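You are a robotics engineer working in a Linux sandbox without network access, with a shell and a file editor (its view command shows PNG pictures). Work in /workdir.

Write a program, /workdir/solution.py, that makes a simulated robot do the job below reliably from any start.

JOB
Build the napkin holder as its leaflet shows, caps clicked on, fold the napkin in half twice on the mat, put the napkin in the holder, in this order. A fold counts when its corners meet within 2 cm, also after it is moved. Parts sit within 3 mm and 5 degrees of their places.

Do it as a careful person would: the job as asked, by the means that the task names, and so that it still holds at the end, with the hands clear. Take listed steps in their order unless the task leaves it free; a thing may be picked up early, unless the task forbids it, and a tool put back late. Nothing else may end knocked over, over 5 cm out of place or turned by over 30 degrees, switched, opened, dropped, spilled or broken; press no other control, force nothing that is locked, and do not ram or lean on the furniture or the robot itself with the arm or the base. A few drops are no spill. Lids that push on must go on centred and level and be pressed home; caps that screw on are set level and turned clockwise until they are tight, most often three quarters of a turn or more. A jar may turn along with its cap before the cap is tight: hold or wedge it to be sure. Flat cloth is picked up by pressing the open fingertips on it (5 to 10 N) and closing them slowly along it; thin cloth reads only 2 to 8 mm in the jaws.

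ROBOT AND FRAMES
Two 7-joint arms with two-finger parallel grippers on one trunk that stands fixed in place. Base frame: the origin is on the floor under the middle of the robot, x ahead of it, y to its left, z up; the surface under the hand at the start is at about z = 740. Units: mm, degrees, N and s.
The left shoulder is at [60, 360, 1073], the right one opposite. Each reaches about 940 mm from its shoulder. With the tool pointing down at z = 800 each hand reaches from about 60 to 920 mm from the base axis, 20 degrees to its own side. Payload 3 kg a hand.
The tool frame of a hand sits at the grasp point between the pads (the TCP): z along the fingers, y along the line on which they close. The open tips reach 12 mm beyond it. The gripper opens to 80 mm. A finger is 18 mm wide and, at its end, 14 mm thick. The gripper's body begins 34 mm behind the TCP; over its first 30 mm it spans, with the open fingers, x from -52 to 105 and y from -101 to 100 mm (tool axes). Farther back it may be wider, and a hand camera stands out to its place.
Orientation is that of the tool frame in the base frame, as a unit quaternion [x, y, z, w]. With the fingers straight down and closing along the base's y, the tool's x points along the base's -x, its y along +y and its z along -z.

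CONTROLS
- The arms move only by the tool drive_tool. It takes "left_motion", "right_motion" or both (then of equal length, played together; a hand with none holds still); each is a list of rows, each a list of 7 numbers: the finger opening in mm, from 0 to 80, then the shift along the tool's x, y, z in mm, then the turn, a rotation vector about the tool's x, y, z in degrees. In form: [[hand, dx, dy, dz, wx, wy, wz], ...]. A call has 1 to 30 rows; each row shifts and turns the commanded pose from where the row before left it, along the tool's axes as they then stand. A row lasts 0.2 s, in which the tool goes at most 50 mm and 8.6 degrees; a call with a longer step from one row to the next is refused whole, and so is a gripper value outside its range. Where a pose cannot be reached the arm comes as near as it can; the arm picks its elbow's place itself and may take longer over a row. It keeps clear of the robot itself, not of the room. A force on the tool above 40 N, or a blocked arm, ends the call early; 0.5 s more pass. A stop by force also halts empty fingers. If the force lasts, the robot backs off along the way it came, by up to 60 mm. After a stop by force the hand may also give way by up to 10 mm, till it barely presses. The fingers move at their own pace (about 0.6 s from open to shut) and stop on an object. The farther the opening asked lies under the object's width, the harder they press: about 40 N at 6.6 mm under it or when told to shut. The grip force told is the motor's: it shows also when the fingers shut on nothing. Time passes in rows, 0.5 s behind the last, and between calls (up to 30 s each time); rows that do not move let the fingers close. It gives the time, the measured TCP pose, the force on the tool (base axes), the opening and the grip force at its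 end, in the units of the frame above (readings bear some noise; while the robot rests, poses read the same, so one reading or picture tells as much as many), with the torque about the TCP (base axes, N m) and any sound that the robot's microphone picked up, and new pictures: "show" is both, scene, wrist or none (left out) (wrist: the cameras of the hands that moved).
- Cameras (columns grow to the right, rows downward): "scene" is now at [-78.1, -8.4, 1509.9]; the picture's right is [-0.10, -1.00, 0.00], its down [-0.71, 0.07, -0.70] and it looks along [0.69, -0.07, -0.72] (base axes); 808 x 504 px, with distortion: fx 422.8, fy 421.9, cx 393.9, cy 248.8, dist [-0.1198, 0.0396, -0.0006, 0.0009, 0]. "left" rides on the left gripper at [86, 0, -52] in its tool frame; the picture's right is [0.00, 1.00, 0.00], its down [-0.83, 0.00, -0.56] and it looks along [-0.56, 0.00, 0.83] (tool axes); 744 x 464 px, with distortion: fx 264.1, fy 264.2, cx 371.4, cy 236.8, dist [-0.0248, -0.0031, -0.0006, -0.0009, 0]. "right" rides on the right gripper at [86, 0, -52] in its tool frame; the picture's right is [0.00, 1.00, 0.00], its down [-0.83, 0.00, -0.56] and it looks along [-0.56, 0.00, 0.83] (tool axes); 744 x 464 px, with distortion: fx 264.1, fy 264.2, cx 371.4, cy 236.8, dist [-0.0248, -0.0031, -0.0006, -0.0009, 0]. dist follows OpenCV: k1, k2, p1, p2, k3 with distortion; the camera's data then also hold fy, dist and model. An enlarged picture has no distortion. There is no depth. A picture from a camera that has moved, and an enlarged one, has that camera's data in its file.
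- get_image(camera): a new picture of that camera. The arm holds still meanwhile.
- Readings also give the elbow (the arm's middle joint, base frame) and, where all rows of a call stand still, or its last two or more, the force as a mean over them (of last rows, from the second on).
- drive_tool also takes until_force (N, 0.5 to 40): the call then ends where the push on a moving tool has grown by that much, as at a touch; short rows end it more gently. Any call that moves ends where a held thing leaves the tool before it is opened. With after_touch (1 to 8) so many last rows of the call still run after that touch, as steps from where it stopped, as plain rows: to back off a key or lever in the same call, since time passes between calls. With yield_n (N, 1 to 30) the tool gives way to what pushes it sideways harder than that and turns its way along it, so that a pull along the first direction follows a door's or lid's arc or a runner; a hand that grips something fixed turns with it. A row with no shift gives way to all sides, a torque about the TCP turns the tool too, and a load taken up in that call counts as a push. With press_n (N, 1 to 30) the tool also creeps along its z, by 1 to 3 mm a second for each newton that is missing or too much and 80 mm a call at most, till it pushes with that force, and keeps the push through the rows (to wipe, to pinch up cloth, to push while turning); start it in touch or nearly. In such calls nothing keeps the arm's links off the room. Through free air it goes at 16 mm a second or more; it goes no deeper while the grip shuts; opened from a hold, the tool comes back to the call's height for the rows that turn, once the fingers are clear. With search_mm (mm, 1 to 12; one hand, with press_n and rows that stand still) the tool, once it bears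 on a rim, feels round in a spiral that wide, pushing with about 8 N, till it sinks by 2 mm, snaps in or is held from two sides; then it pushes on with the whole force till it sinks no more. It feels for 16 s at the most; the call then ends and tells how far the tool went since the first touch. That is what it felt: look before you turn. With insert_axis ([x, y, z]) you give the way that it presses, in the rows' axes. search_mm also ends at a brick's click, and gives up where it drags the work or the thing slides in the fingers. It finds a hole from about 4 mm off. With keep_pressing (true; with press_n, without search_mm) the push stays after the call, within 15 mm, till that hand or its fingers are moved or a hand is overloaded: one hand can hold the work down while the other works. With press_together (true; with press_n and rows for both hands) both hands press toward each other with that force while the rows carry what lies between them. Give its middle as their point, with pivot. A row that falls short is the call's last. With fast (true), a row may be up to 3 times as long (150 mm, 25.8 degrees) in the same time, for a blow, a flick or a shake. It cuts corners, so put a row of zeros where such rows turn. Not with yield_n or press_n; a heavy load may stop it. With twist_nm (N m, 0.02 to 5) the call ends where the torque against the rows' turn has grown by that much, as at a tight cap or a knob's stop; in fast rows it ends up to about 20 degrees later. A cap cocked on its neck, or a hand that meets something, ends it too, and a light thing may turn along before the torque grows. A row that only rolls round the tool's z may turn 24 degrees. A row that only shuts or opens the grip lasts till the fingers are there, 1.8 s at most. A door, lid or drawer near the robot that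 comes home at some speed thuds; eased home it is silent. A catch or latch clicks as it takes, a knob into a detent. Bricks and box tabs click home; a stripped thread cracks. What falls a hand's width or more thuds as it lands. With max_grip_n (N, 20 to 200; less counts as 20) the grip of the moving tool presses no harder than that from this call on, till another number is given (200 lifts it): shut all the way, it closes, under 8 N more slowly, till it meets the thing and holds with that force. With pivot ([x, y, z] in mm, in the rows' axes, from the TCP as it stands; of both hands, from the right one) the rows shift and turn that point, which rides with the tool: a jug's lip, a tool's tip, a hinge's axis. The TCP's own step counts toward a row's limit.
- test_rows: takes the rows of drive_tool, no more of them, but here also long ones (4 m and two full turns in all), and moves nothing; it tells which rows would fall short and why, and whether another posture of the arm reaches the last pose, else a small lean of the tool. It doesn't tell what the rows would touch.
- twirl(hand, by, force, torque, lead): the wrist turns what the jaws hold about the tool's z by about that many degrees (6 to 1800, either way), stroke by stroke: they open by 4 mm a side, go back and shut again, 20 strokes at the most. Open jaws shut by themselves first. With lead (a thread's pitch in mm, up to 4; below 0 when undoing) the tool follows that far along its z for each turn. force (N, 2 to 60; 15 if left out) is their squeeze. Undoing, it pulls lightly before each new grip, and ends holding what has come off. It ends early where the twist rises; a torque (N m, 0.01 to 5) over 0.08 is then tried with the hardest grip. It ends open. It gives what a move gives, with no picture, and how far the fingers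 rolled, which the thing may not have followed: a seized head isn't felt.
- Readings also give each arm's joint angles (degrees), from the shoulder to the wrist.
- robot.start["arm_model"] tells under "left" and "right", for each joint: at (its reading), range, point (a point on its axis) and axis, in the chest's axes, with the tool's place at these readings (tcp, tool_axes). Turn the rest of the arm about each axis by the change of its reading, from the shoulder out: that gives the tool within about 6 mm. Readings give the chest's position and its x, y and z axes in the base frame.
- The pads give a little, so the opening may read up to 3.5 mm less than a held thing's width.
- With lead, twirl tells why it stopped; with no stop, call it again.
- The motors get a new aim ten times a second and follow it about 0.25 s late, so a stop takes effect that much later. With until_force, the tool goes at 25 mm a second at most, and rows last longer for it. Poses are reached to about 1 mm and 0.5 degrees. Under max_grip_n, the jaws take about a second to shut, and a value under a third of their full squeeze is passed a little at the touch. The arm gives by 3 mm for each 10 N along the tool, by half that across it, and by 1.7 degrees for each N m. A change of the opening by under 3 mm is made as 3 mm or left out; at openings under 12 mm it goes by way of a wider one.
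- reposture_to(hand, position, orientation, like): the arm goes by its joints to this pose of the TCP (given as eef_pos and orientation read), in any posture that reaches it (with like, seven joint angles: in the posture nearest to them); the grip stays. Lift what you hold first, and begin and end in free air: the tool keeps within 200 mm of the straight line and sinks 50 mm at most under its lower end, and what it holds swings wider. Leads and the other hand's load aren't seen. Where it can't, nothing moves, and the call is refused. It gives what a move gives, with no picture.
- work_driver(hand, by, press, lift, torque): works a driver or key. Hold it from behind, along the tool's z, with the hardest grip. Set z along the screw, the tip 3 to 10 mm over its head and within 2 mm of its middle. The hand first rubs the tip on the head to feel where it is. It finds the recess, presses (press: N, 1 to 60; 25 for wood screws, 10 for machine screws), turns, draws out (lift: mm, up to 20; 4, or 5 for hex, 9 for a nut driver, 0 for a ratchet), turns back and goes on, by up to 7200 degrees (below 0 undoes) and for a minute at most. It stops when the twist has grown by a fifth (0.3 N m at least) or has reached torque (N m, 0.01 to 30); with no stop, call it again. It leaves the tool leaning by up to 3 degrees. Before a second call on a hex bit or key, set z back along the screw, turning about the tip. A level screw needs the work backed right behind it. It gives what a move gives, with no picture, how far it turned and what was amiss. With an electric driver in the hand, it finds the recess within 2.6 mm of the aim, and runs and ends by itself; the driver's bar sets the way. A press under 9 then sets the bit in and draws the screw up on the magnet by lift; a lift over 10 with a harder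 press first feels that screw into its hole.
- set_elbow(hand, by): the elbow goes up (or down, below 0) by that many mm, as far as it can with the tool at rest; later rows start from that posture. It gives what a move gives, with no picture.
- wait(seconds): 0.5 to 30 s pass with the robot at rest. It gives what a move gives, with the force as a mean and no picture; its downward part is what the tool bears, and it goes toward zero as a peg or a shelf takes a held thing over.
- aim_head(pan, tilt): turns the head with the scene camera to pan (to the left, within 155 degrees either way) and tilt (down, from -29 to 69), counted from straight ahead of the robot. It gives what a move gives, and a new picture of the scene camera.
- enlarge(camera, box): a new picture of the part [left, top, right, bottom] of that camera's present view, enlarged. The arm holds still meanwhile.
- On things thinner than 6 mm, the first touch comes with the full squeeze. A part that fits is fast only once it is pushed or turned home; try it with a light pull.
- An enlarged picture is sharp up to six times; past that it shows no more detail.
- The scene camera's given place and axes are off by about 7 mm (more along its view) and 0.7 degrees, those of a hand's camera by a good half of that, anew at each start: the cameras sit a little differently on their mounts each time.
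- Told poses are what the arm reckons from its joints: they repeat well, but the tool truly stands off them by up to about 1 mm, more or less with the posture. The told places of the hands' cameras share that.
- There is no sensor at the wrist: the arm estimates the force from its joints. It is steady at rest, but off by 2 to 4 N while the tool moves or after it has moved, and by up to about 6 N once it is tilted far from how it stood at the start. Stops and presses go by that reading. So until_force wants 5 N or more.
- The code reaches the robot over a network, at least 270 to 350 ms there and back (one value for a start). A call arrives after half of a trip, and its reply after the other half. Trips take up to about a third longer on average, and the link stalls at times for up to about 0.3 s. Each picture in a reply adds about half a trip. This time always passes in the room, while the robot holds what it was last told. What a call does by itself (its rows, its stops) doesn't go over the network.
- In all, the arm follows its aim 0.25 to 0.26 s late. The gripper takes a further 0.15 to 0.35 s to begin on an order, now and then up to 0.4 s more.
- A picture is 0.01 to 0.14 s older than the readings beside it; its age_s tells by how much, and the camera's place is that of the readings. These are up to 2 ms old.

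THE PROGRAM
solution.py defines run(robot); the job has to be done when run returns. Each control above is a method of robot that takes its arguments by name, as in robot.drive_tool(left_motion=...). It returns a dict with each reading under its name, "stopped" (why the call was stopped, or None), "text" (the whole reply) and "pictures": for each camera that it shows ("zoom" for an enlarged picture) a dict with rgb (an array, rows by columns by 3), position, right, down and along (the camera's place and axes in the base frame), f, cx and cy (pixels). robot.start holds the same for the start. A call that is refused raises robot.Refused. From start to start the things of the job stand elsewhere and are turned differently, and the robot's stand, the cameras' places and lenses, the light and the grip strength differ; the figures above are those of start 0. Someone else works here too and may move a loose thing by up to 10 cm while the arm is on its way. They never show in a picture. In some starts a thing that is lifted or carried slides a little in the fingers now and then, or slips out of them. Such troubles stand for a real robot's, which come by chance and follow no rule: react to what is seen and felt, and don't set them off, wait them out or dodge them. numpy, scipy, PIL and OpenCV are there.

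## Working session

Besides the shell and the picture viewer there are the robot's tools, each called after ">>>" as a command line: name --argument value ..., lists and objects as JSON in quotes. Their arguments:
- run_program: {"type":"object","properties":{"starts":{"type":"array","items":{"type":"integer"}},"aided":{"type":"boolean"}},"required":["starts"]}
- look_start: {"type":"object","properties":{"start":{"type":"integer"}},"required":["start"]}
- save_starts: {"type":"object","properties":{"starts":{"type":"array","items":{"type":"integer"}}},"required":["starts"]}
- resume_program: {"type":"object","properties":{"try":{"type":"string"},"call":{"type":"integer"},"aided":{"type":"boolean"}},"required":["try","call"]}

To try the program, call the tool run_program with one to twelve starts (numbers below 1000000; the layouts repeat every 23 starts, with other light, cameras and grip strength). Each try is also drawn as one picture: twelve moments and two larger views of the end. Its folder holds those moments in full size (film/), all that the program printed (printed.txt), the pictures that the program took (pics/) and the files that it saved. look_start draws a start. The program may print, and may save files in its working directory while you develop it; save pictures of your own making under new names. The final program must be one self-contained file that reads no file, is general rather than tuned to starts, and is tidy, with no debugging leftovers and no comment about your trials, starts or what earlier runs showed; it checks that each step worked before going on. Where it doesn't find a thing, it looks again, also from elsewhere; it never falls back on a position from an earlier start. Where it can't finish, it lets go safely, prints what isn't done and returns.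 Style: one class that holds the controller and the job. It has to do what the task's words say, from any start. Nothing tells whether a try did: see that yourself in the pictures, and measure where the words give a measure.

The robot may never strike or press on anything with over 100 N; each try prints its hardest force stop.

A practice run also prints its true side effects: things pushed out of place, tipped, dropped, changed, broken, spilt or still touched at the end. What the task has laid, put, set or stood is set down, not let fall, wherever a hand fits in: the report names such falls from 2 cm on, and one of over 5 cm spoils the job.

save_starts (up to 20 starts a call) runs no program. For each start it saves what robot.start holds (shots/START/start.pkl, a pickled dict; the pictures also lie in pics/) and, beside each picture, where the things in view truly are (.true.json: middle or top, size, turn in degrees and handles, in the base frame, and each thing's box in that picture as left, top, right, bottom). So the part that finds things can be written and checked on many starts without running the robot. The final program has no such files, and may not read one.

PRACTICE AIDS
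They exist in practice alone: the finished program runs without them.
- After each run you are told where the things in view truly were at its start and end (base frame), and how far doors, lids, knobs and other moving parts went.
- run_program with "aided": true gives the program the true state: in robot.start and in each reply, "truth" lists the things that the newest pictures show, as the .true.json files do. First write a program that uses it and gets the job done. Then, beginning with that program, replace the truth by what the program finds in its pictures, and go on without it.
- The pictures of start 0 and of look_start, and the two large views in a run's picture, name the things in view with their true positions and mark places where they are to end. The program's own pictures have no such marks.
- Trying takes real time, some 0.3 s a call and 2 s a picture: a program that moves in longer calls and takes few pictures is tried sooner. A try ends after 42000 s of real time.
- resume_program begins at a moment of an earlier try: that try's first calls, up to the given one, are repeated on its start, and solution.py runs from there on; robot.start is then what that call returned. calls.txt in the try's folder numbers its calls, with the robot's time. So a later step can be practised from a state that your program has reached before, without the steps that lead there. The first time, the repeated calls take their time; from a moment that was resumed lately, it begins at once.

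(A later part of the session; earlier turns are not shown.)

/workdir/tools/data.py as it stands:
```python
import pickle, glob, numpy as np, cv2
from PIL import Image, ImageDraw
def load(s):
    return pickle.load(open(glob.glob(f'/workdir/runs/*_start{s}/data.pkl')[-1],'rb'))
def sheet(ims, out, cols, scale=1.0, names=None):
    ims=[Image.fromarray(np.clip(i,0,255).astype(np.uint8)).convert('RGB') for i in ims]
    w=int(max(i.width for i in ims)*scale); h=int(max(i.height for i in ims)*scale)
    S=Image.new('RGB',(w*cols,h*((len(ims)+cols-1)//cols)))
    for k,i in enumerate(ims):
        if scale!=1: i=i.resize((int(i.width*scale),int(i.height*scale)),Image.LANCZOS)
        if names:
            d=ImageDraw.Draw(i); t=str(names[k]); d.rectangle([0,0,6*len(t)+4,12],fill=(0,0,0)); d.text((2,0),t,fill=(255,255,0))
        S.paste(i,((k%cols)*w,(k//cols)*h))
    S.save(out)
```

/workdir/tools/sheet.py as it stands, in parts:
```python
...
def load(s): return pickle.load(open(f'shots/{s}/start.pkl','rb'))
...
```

View /workdir/v/b.png

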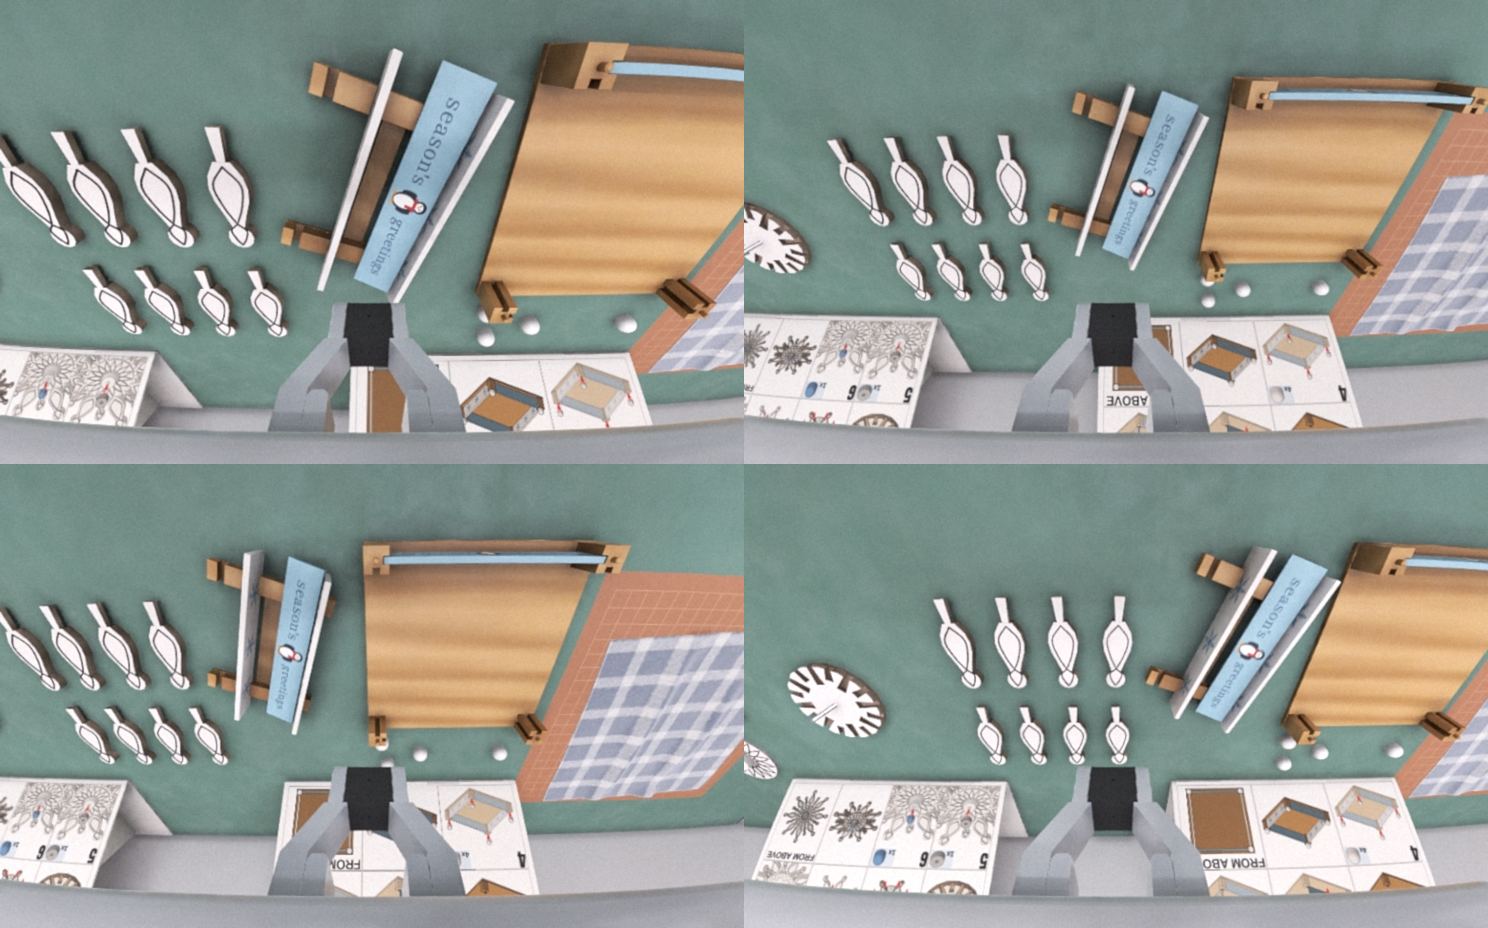

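```bash
cd /workdir && cat src/00_head.py src/25_models.py && grep -n "def " src/27_find.py src/28_arm.py src/20_cam.py src/10_geo.py
```

```text
"""Builds the napkin holder, folds the napkin twice on the mat and lays it in the holder."""
import contextlib
import functools
import itertools

import cv2
import numpy as np
from scipy import ndimage
from scipy.spatial.transform import Rotation

HANDS = ('left', 'right')
SIDE = {'left': 1, 'right': -1}
DOWN = np.diag([-1.0, 1.0, -1.0])
TABLE, TABLE_FRONT, MAT_HALF = 740.0, 285.0, 205.0

# The kit, in mm. Heights count from the underside of each part.
BASE_HALF, FLOOR, POST_AT, POST_HALF, POST_TOP, PEG_TOP = 123.0, 8.0, 110.1, 12.0, 48.0, 56.0
PANEL_HALF, PANEL_THICK, PANEL_HIGH, RACK_FLOOR = 103.0, 6.0, 39.0, 4.0
CAP_RADIUS, CAP_SIDE, CAP_HIGH = 10.8, 11.0, 20.0

# Colours as (log R/B, log G*G/(R*B)), once the camera's cast is taken out.
COLOURS = {'table': (-0.09, 0.31), 'wood': (0.61, 0.17), 'mat': (0.60, -0.08),
           'blue': (-0.27, 0.13), 'white': (0.05, 0.01), 'check': (-0.18, -0.09)}

# The arms: limits of reach and wrist turn, and heights of the TCP.
MOST_STRETCH, MOST_TWIST = 705.0, 146.0
TRAVEL, HOVER = 900.0, 835.0

# How far inside the napkin's sides the hands gather one layer, gather two, and hold a crease: on the open side of
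# its first fold, and on any other. Each hand then draws a crease of several layers outward by TAUT.
GATHERING, HOLDING, TAUT = ((16.0, 16.0), (12.0, 3.0)), (12.0, 17.0), 3.0
NAPKIN, CREASE_DEPTH, DRAW = 336.0, 10.0, 34.0

# The hands lay the hanging napkin down along a path of (ahead, height). It starts shallow, so that the free edges
# trail instead of tucking under. A low drag at the end draws the layers even. The cloth then covers SPAN ahead.
DRAG = ((24, 16), (3, 16), (0, 19))
MAT_PATH = ((255, 178), (238, 161), (180, 145), (140, 124), (92, 86), (50, 48), (34, 22)) + DRAG
HOLDER_PATH = ((140, 185), (162, 178), (158, 162), (118, 146), (86, 120), (54, 84), (28, 46), (14, 22), (3, 16), (0, 19))
SPAN = (-15, 152)


# ---------------------------------------------------------------- shapes

def finger_boxes(opening):
    gap = opening / 2
    return [box(np.eye(4), x, (side * gap, side * (gap + thick)), z) for side in (1, -1)
            for x, thick, z in (((-9, 9), 14, (2, 12)), ((-10, 10), 20, (-13, 2)), ((-11, 11), 26, (-34, -13)))]


def hand_boxes(opening):
    """Fingers, body, camera and wrist in the tool's frame."""
    origin = np.eye(4)
    camera = frame((90, 0, -63), turn((0, -34, 0)))
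    return finger_boxes(opening) + [
        box(origin, (-22, 22), (-101, 101), (-60, -34)), box(origin, (-32, 32), (-104, 104), (-100, -60)),
        box(origin, (-52, 0), (-18, 18), (-80, -41)), box(camera, (-15, 15), (-22, 22), (-14, 14)),
        box(origin, (0, 85), (-15, 15), (-95, -62)), box(origin, (-46, 46), (-46, 46), (-260, -100))]


def grown(boxes, margin):
    return [(middle, half + margin) for middle, half in boxes]


ENDS = (np.eye(4), frame((0, 0, 0), spin(180)))


def post_frame(corner):
    """A post's place on the holder, with x and y pointing outward."""
    return frame((0, 0, 0), spin(90 * corner)) @ frame((POST_AT, POST_AT, 0))


def slot_frame(side):
    """Where a seated panel stands on the holder, with x along it."""
    return frame((0, 0, 0), spin(90 * side)) @ frame((POST_AT, 0, FLOOR), spin(90))


def prism_edges(pose, corners, bottom, top):
    ring = list(zip(corners, corners[1:] + corners[:1]))
    edges = [((*a, z), (*b, z)) for a, b in ring for z in (bottom, top)] + [((*a, bottom), (*a, top)) for a in corners]
    return [apply(pose, edge) for edge in edges]


def rectangle(x, y):
    return [(x, y), (-x, y), (-x, -y), (x, -y)]


def panel_box(pose):
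    return box(pose, (-PANEL_HALF, PANEL_HALF), (-PANEL_THICK / 2, PANEL_THICK / 2), (0, PANEL_HIGH))


def cap_box(pose):
    return box(pose, (-CAP_RADIUS, CAP_RADIUS), (-CAP_RADIUS, CAP_RADIUS), (0, CAP_HIGH))


def cap_middle(pose):
    return apply(pose, (0, 0, CAP_HIGH / 2))


def cap_frame(corner):
    return post_frame(corner) @ frame((0, 0, POST_TOP))


def holder_boxes():
    boxes = [box(np.eye(4), (-BASE_HALF, BASE_HALF), (-BASE_HALF, BASE_HALF), (0, FLOOR))]
    for corner in range(4):
        boxes += [box(post_frame(corner), x, y, (0, POST_TOP)) for x, y in (
            ((-6, 12), (-6, 12)), ((-12, 0), (3.5, 12)), ((3.5, 12), (-12, 0)), ((-12, -3.5), (-12, -3.5)))]
        boxes.append(box(post_frame(corner), (-2.7, 2.7), (-2.7, 2.7), (0, PEG_TOP)))
    return boxes


def edge_outline(edges, solids, covers=()):
    """An outline function for straight edges: eye -> visible points and their directions."""
    points, directions = [], []
    for a, b in edges:
        length = norm(b - a)
        count = max(1, round(length ** 0.7 / 1.3))
        points += [a + (b - a) * t for t in np.linspace(1.5, length - 1.5, count + 2)[1:-1] / length]
        directions += [unit(b - a)] * count
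    points, directions = np.array(points), np.array(directions)
    blockers = grown(solids, -0.15) + list(covers)

    def outline(eye):
        visible = ~hidden(blockers, eye, points)
        return points[visible], directions[visible]
    return outline


def holder_outline(sides=(), corners=()):
    """The holder's edges that show with panels on these sides and caps on these corners."""
    post = [(12, 12), (-12, 12), (-12, 3.5), (-6, 3.5), (-6, -3.5), (-12, -3.5),
            (-12, -12), (-3.5, -12), (-3.5, -6), (3.5, -6), (3.5, -12), (12, -12)]
    edges, inner = [], POST_AT - POST_HALF
    for k in range(4):
        edges += [edge for edge in prism_edges(post_frame(k), post, FLOOR, POST_TOP) if edge[:, 2].max() > FLOOR]
        side = frame((0, 0, 0), spin(90 * k))
        edges += [apply(side, [(BASE_HALF, -half, z), (BASE_HALF, half, z)]) for half, z in ((BASE_HALF, 0), (inner, FLOOR))]
    for k, y in itertools.product(sides, (-PANEL_THICK / 2, PANEL_THICK / 2)):
        edges.append(apply(slot_frame(k), [(-inner, y, PANEL_HIGH + 0.01), (inner, y, PANEL_HIGH + 0.01)]))
    covers = grown([panel_box(slot_frame(k)) for k in sides], (0.7, 0.7, 0)) + [cap_box(cap_frame(k)) for k in corners]
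    return edge_outline(edges, holder_boxes(), covers)


def panel_outline(whole=False):
    """The edges of a panel's top face, or of all of it; the short ones count four times."""
    edges = prism_edges(np.eye(4), rectangle(PANEL_HALF, PANEL_THICK / 2), 0, PANEL_HIGH)
    edges = [edge for edge in edges if whole or edge[:, 2].min() > 0]
    return edge_outline(edges + [edge for edge in edges if norm(edge[1] - edge[0]) < 10] * 3, [panel_box(np.eye(4))])


def pad_outline(opening):
    """The tip and the back of the dark pads, on the camera's side of the fingers."""
    edges = []
    for side in (1, -1):
        corner = vec(8.9, side * (opening / 2 + 9.3), 9.2)
        edges += [np.array([corner, corner - (0, 0, 14)]), np.array([corner, corner - (0, side * 9, 0)])] * 6
    return edge_outline(edges, [])


def cap_outline(eye):
    """A cap's silhouette: a short cylinder under a dome."""
    rings = [(CAP_RADIUS, z) for z in np.linspace(0, CAP_SIDE, 5)[:-1]]
    rings += [(CAP_RADIUS * c, CAP_SIDE + (CAP_HIGH - CAP_SIDE) * s) for c, s, _ in map(heading, range(0, 91, 6))]
    circle = np.array([heading(a) for a in range(0, 360, 6)])
    points = np.concatenate([circle * radius + (0, 0, z) for radius, z in rings])
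    axes = Rotation.align_vectors([unit(vec(0, 0, 10) - eye)], [(0, 0, 1)])[0].as_matrix()
    local = (points - eye) @ axes
    hull = points[cv2.convexHull(np.float32(local[:, :2] / local[:, 2:] * 1000), returnPoints=False)[:, 0]]
    hull = np.vstack([hull, hull[:1]])
    along = np.r_[0, np.cumsum(norm(np.diff(hull, axis=0)))]
    even = np.stack([np.interp(np.linspace(0, along[-1], 61)[:-1], along, hull[:, k]) for k in range(3)], -1)
    return even, unit(np.roll(even, -1, 0) - np.roll(even, 1, 0))


def on_its_side(dip):
    """A fallen cap's pose in a frame on the ground with x toward its dome, which dips by this angle."""
    return frame((0, 0, CAP_RADIUS), turn((0, 90 + dip, 0))) @ frame((0, 0, -CAP_HIGH / 2))


def posed_outline(outline, pose):
    """The outline of a shape that has this pose in the frame to be tracked."""
    def posed(eye):
        points, directions = outline(apply(inverse(pose), eye))
        return apply(pose, points), directions @ pose[:3, :3].T
    return posed


# ---------------------------------------------------------------- fitting shapes to pictures

def edge_profiles(view, outline, pose, reach):
    """Along the normals of a shape's visible outline: how sharply the colour changes within `reach` pixels.
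    `pose` is the shape's place in the camera's frame."""
    points, directions = outline(inverse(pose)[:3, 3])
    pixels = project(view, apply(pose, points), np.eye(4))
    tangents = project(view, apply(pose, points + 0.5 * directions), np.eye(4)) - pixels
    usable = inside(view, pixels, 4) & (norm(tangents) > 0.05) & (norm(tangents) < 10)
    usable[usable] = view['covered'][tuple(np.round(pixels[usable, ::-1]).astype(int).T)] < 0.5
    points, pixels, tangents = points[usable], pixels[usable], unit(tangents[usable])
    normals = tangents[:, ::-1] * (1, -1)
    offsets = np.arange(-reach, reach + 0.1, 0.5)
    if not len(points):
        return points, pixels, normals, offsets, np.zeros((0, len(offsets)))
    lines = pixels[:, None] + normals[:, None] * np.r_[-reach - 0.5, offsets, reach + 0.5][:, None]
    colours = sum(sample(view['smooth'], lines + tangents[:, None] * k) for k in (-1, 0, 1)) / 3
    return points, pixels, normals, offsets, norm(colours[:, 2:] - colours[:, :-2])


def normal_shifts(view, place, params, points, normals):
    """How far each point moves along its normal, in pixels, per unit of each parameter."""
    here = project(view, apply(place(view, params), points), np.eye(4))
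    return np.stack([((project(view, apply(place(view, params + step), points), np.eye(4)) - here) * normals).sum(1) / 0.01
                     for step in np.eye(len(params)) * 0.01], -1)


def sweep(view, outline, place, params, spans):
    """The best of a grid of parameters within the spans, by the edges that the outline then lies on.
    Of equally good ones, the nearest."""
    points, _, normals, offsets, edges = edge_profiles(view, outline, place(view, params), 40)
    if len(points) < 10:
        return params
    edges = ndimage.maximum_filter1d(np.tanh(edges / 15), 3, axis=1)
    shifts = normal_shifts(view, place, params, points, normals)
    counts = np.clip(np.ceil(spans * np.percentile(np.abs(shifts), 80, axis=0) / 2), 0, 8).astype(int)
    grid = np.array(list(itertools.product(*(np.linspace(-s, s, 2 * n + 1) * (n > 0) for s, n in zip(spans, counts)))))
    index = np.clip(np.round((grid @ shifts.T - offsets[0]) * 2), 0, len(offsets) - 1).astype(int)
    return params + grid[(edges[np.arange(len(points)), index].sum(1) - 0.6 * norm(grid / (spans + 1e-6))).argmax()]


def fit(sightings, params, prior, spread):
    """Moves outlines onto the edges in pictures. A sighting is (view, outline, place), where place(view, params)
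    gives the outline's pose in the camera's frame; the parameters are expected within `spread` of `prior`.
    Returns the parameters and, for the worst sighting, the share of its outline that lies on an edge."""
    params, spread = np.array(params, float), np.array(spread, float)
    for width in (3, 2.5, 2, 1.5, 1.2, 1, 1, 1):
        rows, targets, support = [np.diag(1 / spread)], [(prior - params) / spread], []
        for view, outline, place in sightings:
            points, _, normals, offsets, edges = edge_profiles(view, outline, place(view, params), np.ceil(2 * width) + 1)
            if len(points) < 10:
                return params, 0.0
            crest = np.zeros_like(edges)
            crest[:, 1:-1] = edges[:, 1:-1] * (edges[:, 1:-1] >= np.maximum(edges[:, :-2], edges[:, 2:]))
            best = np.clip((np.sqrt(crest) * np.exp(-(offsets / width) ** 2 / 4)).argmax(1), 1, len(offsets) - 2)
            before, top, after = (edges[np.arange(len(best)), best + k] for k in (-1, 0, 1))
            offset = offsets[best] + np.clip(0.25 * (after - before) / (2 * top - before - after + 1e-6), -0.5, 0.5)
            weight = np.clip((top - 4) / 10, 0, 1) / (1 + (2 * offset / width) ** 2)
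            rows.append(normal_shifts(view, place, params, points, normals) * weight[:, None])
            targets.append(offset * weight)
            support.append(np.mean((top > 5) & (np.abs(offset) < 1.2)))
        params = params + np.linalg.lstsq(np.vstack(rows), np.concatenate(targets), rcond=None)[0]
    return params, min(support)


def upright(params):
    """The pose of a thing that stands level: x, y, z and yaw."""
    return frame(params[:3], spin(params[3]))


def levelled(pose, z):
    return frame(at(pose[:3, 3], z), spin(yaw_of(pose)))


def track(view, outline, pose, spans, tilt=0.0):
    """Finds a thing near this pose, within these spans of x, y, z and yaw in its own axes.
    Returns its pose and the share of its outline that the picture bears out."""
    def place(view, step):
        return inverse(view['camera']) @ nudged(pose, step)
    spans = vec(*spans[:3], 0, 0, spans[3])
    step = sweep(view, outline, place, np.zeros(6), spans)
    step = sweep(view, outline, place, step, spans / 3)
    spread = spans / 2 + (0, 0, 0, tilt, tilt, 0) + 1e-3
    step, support = fit([(view, outline, place)], step, step * (1, 1, 0, 0, 0, 1), spread)
    return nudged(pose, step), support


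def calibrate(view, holder, outline):
    """Where a hand's camera truly sits, from a view of the holder that also shows the pads.
    Returns the correction to the camera's pose, the holder's pose and the support."""
    def on_holder(view, params):
        return inverse(nudged(view['camera'], params[:6])) @ upright(params[6:])

    def on_tool(view, params):
        return inverse(nudged(view['camera'], params[:6])) @ view['tool']

    def guess(xy):
        shift = at(xy, TABLE - holder[2, 3])
        return np.r_[shift @ view['camera'][:3, :3], 0, 0, 0, holder[:3, 3] + shift, yaw_of(holder)]

    holder, _ = track(view, outline, holder, (20, 20, 16, 4))
    bare, pads, fits = dict(view, covered=view['covered'] * 0), pad_outline(view['opening']), []
    for ahead in (0, -9, 9):
        params = guess(sweep(bare, pads, lambda view, xy: on_tool(view, guess(xy)), vec(ahead, 0), vec(7, 11)))
        fits.append(fit([(view, outline, on_holder), (bare, pads, on_tool)], params, np.r_[np.zeros(6), params[6:]],
                        (4, 4, 8, 0.5, 0.5, 0.5, 20, 20, 2, 5)))
    params, support = max(fits, key=lambda pair: pair[1])
    return params[:6], upright(params[6:]), support
src/27_find.py:5:def bar_kernel(length, width, yaw, step, offset=(0, 0), radius=None):
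src/27_find.py:13:def smooth(image, kernel):
src/27_find.py:17:def find_square(places, within, around, side, yaws, least):
src/27_find.py:29:def find_holder(view):
src/27_find.py:36:def find_mat(view):
src/27_find.py:43:def napkin_plan(view, middle, half, ground=TABLE):
src/27_find.py:51:def sides_of(corners):
src/27_find.py:55:def has_sides(corners, short, long):
src/27_find.py:60:def find_napkin(view, middle, half):
src/27_find.py:83:def napkin_lies_at(view, corners):
src/27_find.py:94:def cloth_at(view, place, xs, ys):
src/27_find.py:101:def edge_offset(view, place, reach):
src/27_find.py:110:def grain_runs_along_x(view, holder):
src/27_find.py:117:def find_panels(view, colour, middle, half):
src/27_find.py:143:def coloured_volumes(views, colour, middle):
src/27_find.py:157:def find_fallen_panel(views, colour, middle):
src/27_find.py:169:            def place(view, step):
src/27_find.py:182:def scarf_is_low(views, middle):
src/27_find.py:190:def find_caps(view, middle, half):
src/27_find.py:203:def find_leaflet(view, beyond):
src/27_find.py:220:def panel_colour(view, pose):
src/27_find.py:229:def stands_out_white(view, pose):
src/27_find.py:237:def hole_evidence(view, pose):
src/28_arm.py:5:def shoulder(hand):
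src/28_arm.py:9:def stretch(hand, pose):
src/28_arm.py:16:def twist(hand, pose):
src/28_arm.py:21:def strain(hand, pose):
src/28_arm.py:29:def within_reach(hand, pose):
src/28_arm.py:36:def leaning(hand, point, yaw):
src/28_arm.py:43:def way_point(hand, pose):
src/28_arm.py:49:def motion_rows(points, openings):
src/28_arm.py:56:def misfit(one, other):
src/28_arm.py:62:def surface_points(boxes):
src/28_arm.py:72:def room_around_hand(opening):
src/28_arm.py:78:def crowding(pose, opening, obstacles):
src/28_arm.py:85:def cheapest(options, extra_cost, enough=12):
src/28_arm.py:98:def hand_pair(grip, half, height, ahead=0.0, roll=0.0):
src/28_arm.py:109:def pair_distance(grip, half, ahead=0.0):
src/28_arm.py:114:def arms_cost(poses):
src/28_arm.py:126:def pair_cost(poses, opening, obstacles):
src/28_arm.py:131:def path_cost(release, way, path, half, obstacles):
src/28_arm.py:136:def cloth_outline(release, way, half, far=SPAN[1]):
src/20_cam.py:5:def camera_pose(picture):
src/20_cam.py:10:def project(view, points, camera=None):
src/20_cam.py:24:def inside(view, pixels, margin=0):
src/20_cam.py:29:def sample(image, pixels):
src/20_cam.py:34:def tints(rgb):
src/20_cam.py:40:def colour_cast(tint, cast):
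src/20_cam.py:51:def has_colour(tint, *names):
src/20_cam.py:57:def plan(view, z, middle, half, step):
src/20_cam.py:67:def masked(view, boxes):
src/20_cam.py:79:def peaks(score, least, apart):
src/20_cam.py:89:def distinct(poses, apart):
src/10_geo.py:5:def vec(*values):
src/10_geo.py:9:def at(point, z):
src/10_geo.py:14:def norm(v):
src/10_geo.py:18:def unit(v):
src/10_geo.py:22:def heading(degrees):
src/10_geo.py:27:def bearing(v):
src/10_geo.py:31:def wrap(degrees, period=360):
src/10_geo.py:35:def turn(rotvec):
src/10_geo.py:39:def rotvec_of(axes):
src/10_geo.py:43:def spin(degrees):
src/10_geo.py:48:def frame(origin, axes=np.eye(3)):
src/10_geo.py:55:def inverse(pose):
src/10_geo.py:59:def apply(pose, points):
src/10_geo.py:63:def nudged(pose, step):
src/10_geo.py:68:def yaw_of(pose):
src/10_geo.py:72:def tool(point, yaw, lean=0.0, toward=0.0):
src/10_geo.py:78:def yaw_and_lean(pose):
src/10_geo.py:85:def shifted(pose, shift):
src/10_geo.py:89:def raised(pose, z):
src/10_geo.py:93:def slide(middle, shift, angle):
src/10_geo.py:99:def box(pose, x, y, z):
src/10_geo.py:105:def moved_boxes(pose, boxes):
src/10_geo.py:109:def distance_to_boxes(boxes, points):
src/10_geo.py:118:def hidden(boxes, eye, points):
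```

```bash
cd /workdir && sed -n 117,189p src/27_find.py; sed -n 220,229p src/27_find.py; sed -n 1,97p src/28_arm.py; cat tools/rd.py; cat tools/ed.py; ls dev; cat dev/drops.py | head -40
```

```text
def find_panels(view, colour, middle, half):
    """Rough poses of the panels of one colour that stand in the rack: long, thin, bright strips."""
    step = 1.5
    places, tint, seen = plan(view, TABLE + RACK_FLOOR + PANEL_HIGH, middle, half, step)
    light = np.exp(tint[..., 2] - np.median(tint[..., 2][seen])) if seen.any() else seen * 0.0
    image = np.float32(np.where(has_colour(tint, colour), light, 0.4 * np.minimum(light, 1.2)) * seen)
    size = max(image.shape)
    best, best_yaw = np.zeros(image.shape, np.float32), np.zeros(image.shape)
    for yaw in np.arange(-90, 90, 1.5):
        to_turned = cv2.getRotationMatrix2D((image.shape[1] / 2, image.shape[0] / 2), -yaw, 1)
        to_turned[:, 2] += (size - vec(*image.shape[::-1])) / 2
        turned = cv2.blur(cv2.warpAffine(image, to_turned, (size, size)), (3, 1))
        ridge = np.clip(turned - np.maximum(np.roll(turned, 5, 1), np.roll(turned, -5, 1)), -0.2, 0.5)
        quarter = cv2.blur(ridge, (1, 33))
        score = cv2.blur(ridge, (1, 137)) / 2 + np.min([np.roll(quarter, k, 0) for k in (-50, -17, 17, 50)], 0) / 2
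        score = cv2.warpAffine(score, to_turned, image.shape[::-1], flags=cv2.INTER_LINEAR | cv2.WARP_INVERSE_MAP)
        best_yaw[score > best] = yaw
        best = np.maximum(best, score)
    found = []
    for index in peaks(best, 0.16, 4):
        pose = frame(at(places[index], TABLE + RACK_FLOOR), spin(best_yaw[index]))
        if all(np.any(np.abs(apply(inverse(other), pose[:3, 3])[:2]) > (150, 22)) for other in found):
            found.append(pose)
    return found


def coloured_volumes(views, colour, middle):
    """The clouds of places that show this colour from every side that they are seen from, largest first."""
    grid = at(middle, TABLE) + np.stack(np.mgrid[-260:260:4, -260:260:4, -40:110:4], -1)
    votes = np.zeros(grid.shape[:3])
    for view in views:
        pixels = project(view, grid.reshape(len(grid), -1, 3))
        coloured = ndimage.binary_closing(has_colour(view['tint'], colour), iterations=5)
        seen = inside(view, pixels) & (sample(view['covered'], pixels) < 0.5)
        votes += (seen * np.where(sample(np.float32(coloured), pixels) > 0.3, 1, -9)).reshape(votes.shape)
    labels, _ = ndimage.label(votes > 1)
    sizes = np.bincount(labels.ravel())[1:]
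    return [grid[labels == k + 1] for k in np.argsort(-sizes)[:6] if sizes[k] > 200]


def find_fallen_panel(views, colour, middle):
    """The pose of a panel however it lies, from views of it from several sides, or None."""
    outline, best = panel_outline(whole=True), (0.6, None)
    for cloud in coloured_volumes(views, colour, middle):
        along = np.linalg.eigh(np.cov(cloud.T))[1][:, -1]
        ends = np.percentile((cloud - cloud.mean(0)) @ along, (1, 99))
        if not 130 < ends[1] - ends[0] < 280:
            continue
        axes = spin(bearing(along)) @ turn((0, -np.degrees(np.arcsin(along[2])), 0))
        for roll, shift in itertools.product(range(-90, 90, 22), {ends[0] + 100, ends[1] - 100}):
            guess = frame(cloud.mean(0) + shift * along, axes @ turn((roll, 0, 0)))

            def place(view, step):
                return inverse(view['camera']) @ nudged(guess, step) @ frame((0, 0, -PANEL_HIGH / 2))
            step = np.zeros(6)
            for _ in range(2):
                step, support = fit([(view, outline, place) for view in views], step, step, (10, 10, 10, 10, 3, 3))
            best = max(best, (support, nudged(guess, step)), key=lambda pair: pair[0])
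    if best[1] is None:
        return None
    flat = abs(best[1][2, 1]) > 0.7
    upside_down = scarf_is_low(views, best[1]) if flat and colour == 'blue' else best[1][2, 2] < 0
    return best[1] @ frame((0, 0, 0), turn((180 * upside_down, 0, 0))) @ frame((0, 0, -PANEL_HIGH / 2))


def scarf_is_low(views, middle):
    """Whether the penguin's red scarf shows below the middle of the lettered panel that lies at this pose."""
    face = np.sign(middle[2, 1]) * PANEL_THICK / 2
    patch = apply(middle, [[(x, face, z) for x in range(-7, 8)] for z in (-8, -7, -6, -5, 5, 6, 7, 8)])
    redness = sum(sample(view['tint'], project(view, patch)) @ (1, -1, 0) for view in views)
    return redness[:4].sum() > redness[4:].sum()


def panel_colour(view, pose):
    """Whether the top of the panel at this pose is blue or white; None if neither."""
    strip = apply(pose, [[(x, 0, PANEL_HIGH) for x in np.linspace(-95, 95, 40)]])
    pixels = project(view, strip)
    seen = inside(view, pixels, 2) & (sample(view['covered'], pixels) < 0.5)
    tint = sample(view['tint'], pixels)[seen]
    return next((name for name in ('blue', 'white') if len(tint) > 8 and has_colour(tint, name).mean() > 0.6), None)


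def stands_out_white(view, pose):


# ---------------------------------------------------------------- the arms

def shoulder(hand):
    return vec(60, 360 * SIDE[hand], 1073)


def stretch(hand, pose):
    """The distance from the shoulder to the wrist joint with the tool at this pose."""
    fingers = pose[:3, 2]
    back = shoulder(hand) - pose[:3, 3] + 207 * fingers
    return norm(back - 88 * unit(back - (back @ fingers) * fingers))


def twist(hand, pose):
    """How far the wrist's last joint is from the middle of its range at this pose."""
    return wrap(SIDE[hand] * (yaw_and_lean(pose)[0] - bearing(pose[:3, 3] - shoulder(hand))) + 45)


def strain(hand, pose):
    """A cost that grows as the arm nears its limits."""
    length, turned = stretch(hand, pose), abs(twist(hand, pose))
    if length > MOST_STRETCH or turned > MOST_TWIST:
        return np.inf
    return (max(0, length - 660, 320 - length) / 12) ** 2 + (max(0, turned - 100) / 20) ** 2 + length / 500


def within_reach(hand, pose):
    """The pose, drawn in toward the shoulder as far as needed."""
    while stretch(hand, pose) > MOST_STRETCH - 15:
        pose = shifted(pose, 5 * unit(at(shoulder(hand) - pose[:3, 3], 0)))
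    return pose


def leaning(hand, point, yaw):
    """The tool at this point and yaw, leaning no more than the arm needs to reach it."""
    toward = bearing(point - shoulder(hand))
    return next((pose for pose in (tool(point, yaw, lean, toward) for lean in range(45))
                 if stretch(hand, pose) < MOST_STRETCH - 8), tool(point, yaw, 45, toward))


def way_point(hand, pose):
    """A pose as seven numbers that can be blended: position, yaw within the wrist's range, lean."""
    yaw = bearing(pose[:3, 3] - shoulder(hand)) + SIDE[hand] * (twist(hand, pose) - 45)
    return np.r_[pose[:3, 3], yaw, yaw_and_lean(pose)[1]]


def motion_rows(points, openings):
    """The rows of drive_tool that lead through these way points."""
    poses = [frame(p[:3], turn(p[4:]) @ spin(p[3]) @ DOWN) for p in points]
    steps = [inverse(a) @ b for a, b in zip(poses, poses[1:])]
    return [np.r_[opening, step[:3, 3], rotvec_of(step[:3, :3])].tolist() for opening, step in zip(openings, steps)]


def misfit(one, other):
    """Distance and angle between two poses."""
    step = inverse(one) @ other
    return norm(step[:3, 3]), norm(rotvec_of(step[:3, :3]))


def surface_points(boxes):
    points = [np.zeros((0, 3))]
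    for middle, half in boxes:
        axes = [np.linspace(-h, h, 2 + int(h / 4)) for h in half]
        grid = np.stack(np.meshgrid(*axes), -1).reshape(-1, 3)
        points.append(apply(middle, grid[(np.abs(grid) > half - 1e-6).any(1)]))
    return np.concatenate(points)


@functools.lru_cache(maxsize=None)
def room_around_hand(opening):
    """The distance to the hand on a 4 mm grid in the tool's frame, and where that grid begins."""
    grid = np.stack(np.mgrid[-80:133:4, -128:129:4, -260:41:4], -1)
    return distance_to_boxes(hand_boxes(opening), grid.reshape(-1, 3)).reshape(grid.shape[:3]), grid[0, 0, 0]


def crowding(pose, opening, obstacles):
    """A cost that grows as the hand at this pose nears the obstacles."""
    distances, origin = room_around_hand(opening)
    room = ndimage.map_coordinates(distances, ((apply(inverse(pose), obstacles) - origin) / 4).T, order=1, cval=99).min(initial=99)
    return np.inf if room < 2 else (max(0, 14 - room) / 3) ** 2


def cheapest(options, extra_cost, enough=12):
    """Of (cost, option) pairs, the one that costs least with its extra cost. That is only worked out
    where it can matter, and only till there are enough workable options."""
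    best = (np.inf, None)
    for cost, option in sorted(options, key=lambda pair: pair[0]):
        if cost >= best[0] or not enough:
            break
        cost += extra_cost(option)
        enough -= cost < np.inf
        best = min(best, (cost, option), key=lambda pair: pair[0])
    return best


from replay import *
def readings(L):
    R=[];cur={}
    for l in L: cur=dict(cur,**l[2]); R.append(cur)
    return R
def job_at(d,n,g=None):
    """A job with the state and readings after call n."""
    g=g or source(); L=load_log(d); job=g['NapkinJob'](Fake(d,0)); vars(job).update(pickle.loads(L[n-1][2]['state']))
    for k in range(n): job.reading.update(L[k][2])
    return job,g,L
def sub(path, old, new, count=1):
    path = '/workdir/' + (path if '.' in path else 'src/%s.py' % path); s = open(path).read(); assert s.count(old) >= 1, (path, old); open(path, 'w').write(s.replace(old, new, count))
def between(path, a, b, new):
    path = '/workdir/' + (path if '.' in path else 'src/%s.py' % path); s = open(path).read(); i = s.index(a); j = s.index(b, i) if b else len(s); open(path, 'w').write(s[:i] + new + s[j:])
arch.py
c1.py
cloth.py
drops.py
e1.py
e10.py
e11.py
e12.py
e13.py
e2.py
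e3.py
e4.py
e5.py
e6.py
e7.py
e8.py
e9.py
h1.py
lay.py
lib.py
m1.py
m2.py
m3.py
m4.py
m5.py
m6.py
nap.py
p.py
q.py
queue.txt
r1.py
r2.py
r3.py
r4.py
r5.py
r6.py
r7.py
r7_keep.py
r8.py
r9.py
results.txt
s1.py
s2.py
s3.py
s4.py
s5.py
s6.py
s7.py
s8.py
spy.py
u1.py
u2.py
u3.py
u4.py
u5.py
u6.py
v0.py
v1.py
v2.py
x1.py
x10.py
x11.py
x12.py
x13.py
x14.py
x15.py
x16.py
x17.py
x18.py
x19.py
x2.py
x20.py
x21.py
x22.py
x23.py
x24.py
x25.py
x26.py
x27.py
x28.py
x29.py
x3.py
x30.py
x4.py
x5.py
x6.py
x7.py
x8.py
x9.py
xl.py
xm.py
y1.py
y2.py
y3.py
z1.py
z2.py
z3.py
z4.py
def drops(job, spots, tries=14):
    spots = list(spots); peg = job.set_on_peg; n = [0]
    class Dropped(BaseException): pass
    def where():
        c = [apply(inverse(job.holder), t['centre']) for t in (job.robot.truth or []) if t['name'] == 'snow cap' and 'centre' in t]
        return [np.round(p).astype(int).tolist() for p in c if p[2] < 40]
    def drop(hand, seat):
        if not spots: return peg(hand, seat)
        p = apply(job.holder, (*spots.pop(0), 0))
        job.travel({hand: leaning(hand, at(p, 815), yaw_and_lean(job.pose(hand))[0] * 0)}); job.set_grip([hand], 34); job.held.clear(); job.rise([hand], TRAVEL)
        raise Dropped()
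    job.set_on_peg = drop
    for name in ('draw_cap_out', 'fetch_stray_cap', 'view_from_above', 'search'):
        def wrapit(f, name=name):
            def g(*a):
                r = f(*a); print('[%s %s]' % (name[:6], where() if name[0] == 'v' else ''), end=' '); return r
            return g
        setattr(job, name, wrapit(getattr(job, name)))
    while True:
        t0 = job.reading['time']; print('#%d' % len(_LOG), end=' ')
        try:
            job.persist(lambda: job.click_on() if job.capped - job.clicked else job.fit_cap(), lambda: len(job.clicked) == 4, tries); print('ALL ON'); return
        except Dropped:
            print('=> fetched after %d s' % (job.reading['time'] - t0))
```

```bash
cd /workdir && python - <<'E'
import pickle
L=pickle.load(open('runs/272_start537/log.pkl','rb'))
for c in (42,53,200):
    while not L[c-1][2].get('truth'): c+=1
    print(c,[(t['name'][:9],t.get('centre'),t.get('turn')) for t in L[c-1][2]['truth'] if 'panel' in t['name']])
print([t for t in L[52][2]['truth'] if 'lettered' in t['name'] or 'rest' in t['name']])
E
```

```text
42 [('snowflake', [600.0, -393.0, 764.0], None), ('lettered ', [588.0, -427.0, 764.0], None), ('snowflake', [576.0, -461.0, 764.0], None), ('lettered ', [485.0, -198.0, 768.0], None), ('panel res', [582.0, -444.0, 748.0], None)]
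53 [('snowflake', [600.0, -391.0, 764.0], None), ('lettered ', [587.0, -411.0, 762.0], None), ('snowflake', [576.0, -461.0, 764.0], None), ('lettered ', [485.0, -198.0, 768.0], None), ('panel res', [582.0, -444.0, 748.0], None)]
200 [('snowflake', [599.0, -403.0, 764.0], None), ('lettered ', [586.0, -423.0, 759.0], None), ('snowflake', [575.0, -474.0, 764.0], None), ('lettered ', [485.0, -198.0, 768.0], None), ('panel res', [581.0, -455.0, 748.0], None)]
[{'name': 'lettered panel', 'centre': [587.0, -411.0, 762.0], 'size': [206.0, 6.0, 39.0], 'yaw': -19.0, 'tilt': 77, 'foot_top_z': [754.0, 769.0]}, {'name': 'lettered panel', 'centre': [485.0, -198.0, 768.0], 'size': [206.0, 6.0, 39.0], 'yaw': 90.0, 'tilt': 0, 'foot_top_z': [748.0, 787.0]}, {'name': 'panel rest', 'centre': [582.0, -444.0, 748.0], 'size': [136.0, 160.0, 16.0], 'yaw': -109.0, 'tilt': 0, 'foot_top_z': [740.0, 756.0]}]
```

```bash
cd /workdir/tools && cat replay.py; grep -ln "find_fallen_panel\|find_stray" *.py ../dev/*.py; grep -n "search>views camera" ../runs/272_start537/spy.txt | cut -d'#' -f2 | cut -d' ' -f1 | tr '\n' ' '; grep -l "find_stray\|stand_up" ../runs/*/spy.txt | tr '\n' ' '
```

```text
"""Replays a logged run through the present src; stops at call `upto`. Use: job, g = replay(dir, upto)"""
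import sys, glob, pickle, os, numpy as np, cv2
sys.path.insert(0,'/workdir/tools')
from data import sheet
from PIL import Image
def rundir(s):
    s=str(s); return s if '/' in s else sorted(glob.glob(f'/workdir/runs/*_start{s}'))[-1]
def load_log(d):
    d=rundir(d); L=pickle.load(open(d+'/log.pkl','rb'))
    files=[f for f in sorted(glob.glob(d+'/pics/*.png'), key=lambda f:(int(os.path.basename(f).split('_')[0]),f)) if not os.path.basename(f).startswith('000')]
    i=max(0,len(files)-sum(len(l[2]['cams']) for l in L))
    for name,k,r,st in L:
        for c in sorted(r['cams']):
            r['cams'][c]['file']=files[i] if i<len(files) else None; i+=1
    return L
class Done(BaseException): pass
class Fake:
    class Refused(Exception): pass
    def __init__(s,d,upto):
        s.L=load_log(d); s.i=0; s.upto=upto or len(s.L); s.start=pickle.load(open(rundir(d)+'/start.pkl','rb'))
    def __getattr__(s,name):
        def f(**k):
            if s.i>=s.upto: s.next=(name,k); raise Done()
            n,kk,r,st=s.L[s.i]
            if n!=name: print('diverged at',s.i+1,n,name); raise Done()
            s.i+=1; r=dict(r); r['pictures']={c:dict(p,rgb=np.array(Image.open(p['file']).convert('RGB'))) for c,p in r['cams'].items()}
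            return r
        return f
def source():
    g={}; exec(compile(''.join(open(f).read() for f in sorted(glob.glob('/workdir/src/*.py'))),'src','exec'),g); return g
def replay(d,upto=None,g=None):
    g=g or source(); job=g['NapkinJob'](Fake(d,upto)); look=job.look; job.seen=[]
    def keep(c): v=look(c); job.seen=job.seen[-3:]+[v]; return v
    job.look=keep
    try: job.run()
    except Done: pass
    return job,g
def pic(d,n,L=None):
    L=L or load_log(d)
    while not L[n-1][2]['cams']: n-=1
    return np.array(Image.open(list(L[n-1][2]['cams'].values())[0]['file']).convert('RGB'))
def truth(r,name): return [t for t in r.get('truth') or [] if t['name']==name and 'centre' in t]
def show(d,ns,cols=2,scale=1.0,crop=None):
    L=load_log(d); ims=[pic(d,n,L) for n in ns]
    if crop: ims=[i[crop[1]:crop[3],crop[0]:crop[2]] for i in ims]
    sheet(ims,'/workdir/v/a.png',cols,scale,list(ns))
def view_at(job,g,L,n):
    """The view of logged call n, with the job's present calibration."""
    class R:
        def get_image(s,camera): return {'pictures':{camera:dict(L[n-1][2]['cams'][camera],rgb=pic(None,n,L))}}
    for k in range(n): job.reading.update(L[k][2])
    keep=job.robot; job.robot=R(); v=g['NapkinJob'].look(job,L[n-1][1]['camera']); job.robot=keep; return v
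def draw(g,v,outline,pose,scale=2,img=None,col=(255,0,0)):
    if img is None:
        img=v['rgb'].copy(); img[v['covered']>0.5]=img[v['covered']>0.5]*0.7+np.array([0,0,70]); img=cv2.resize(img,None,fx=scale,fy=scale,interpolation=cv2.INTER_CUBIC)
    pts,pix,_,_,_=g['edge_profiles'](v,outline,g['inverse'](v['camera'])@pose,2)
    for u in pix: cv2.circle(img,tuple(np.round(((u+0.5)*scale-0.5)*16).astype(int)),14,col,-1,cv2.LINE_AA,4)
    return img
np.set_printoptions(precision=2,suppress=True,linewidth=220)
../dev/m6.py
79 81 83 86 88 90 92 94 96 98 100 102 105 107 109 139 141 143 146 148 150 180 182 184 187 189 191 228 230 232 235 237 239 269 271 273 276 278 280 304 306 308 311 313 315 345 347 349 352 354 356 384 386 388 391 393 395 397 399 401 403 405 407 410 412 414 442 444 446 449 451 453 481 483 485 488 490 492 ../runs/190_start1006/spy.txt ../runs/190_start1007/spy.txt ../runs/190_start1008/spy.txt ../runs/190_start1009/spy.txt ../runs/190_start117/spy.txt ../runs/203_start306/spy.txt ../runs/209_start327/spy.txt ../runs/243_start476/spy.txt ../runs/243_start479/spy.txt ../runs/250_start488/spy.txt ../runs/250_start489/spy.txt ../runs/272_start537/spy.txt 
```

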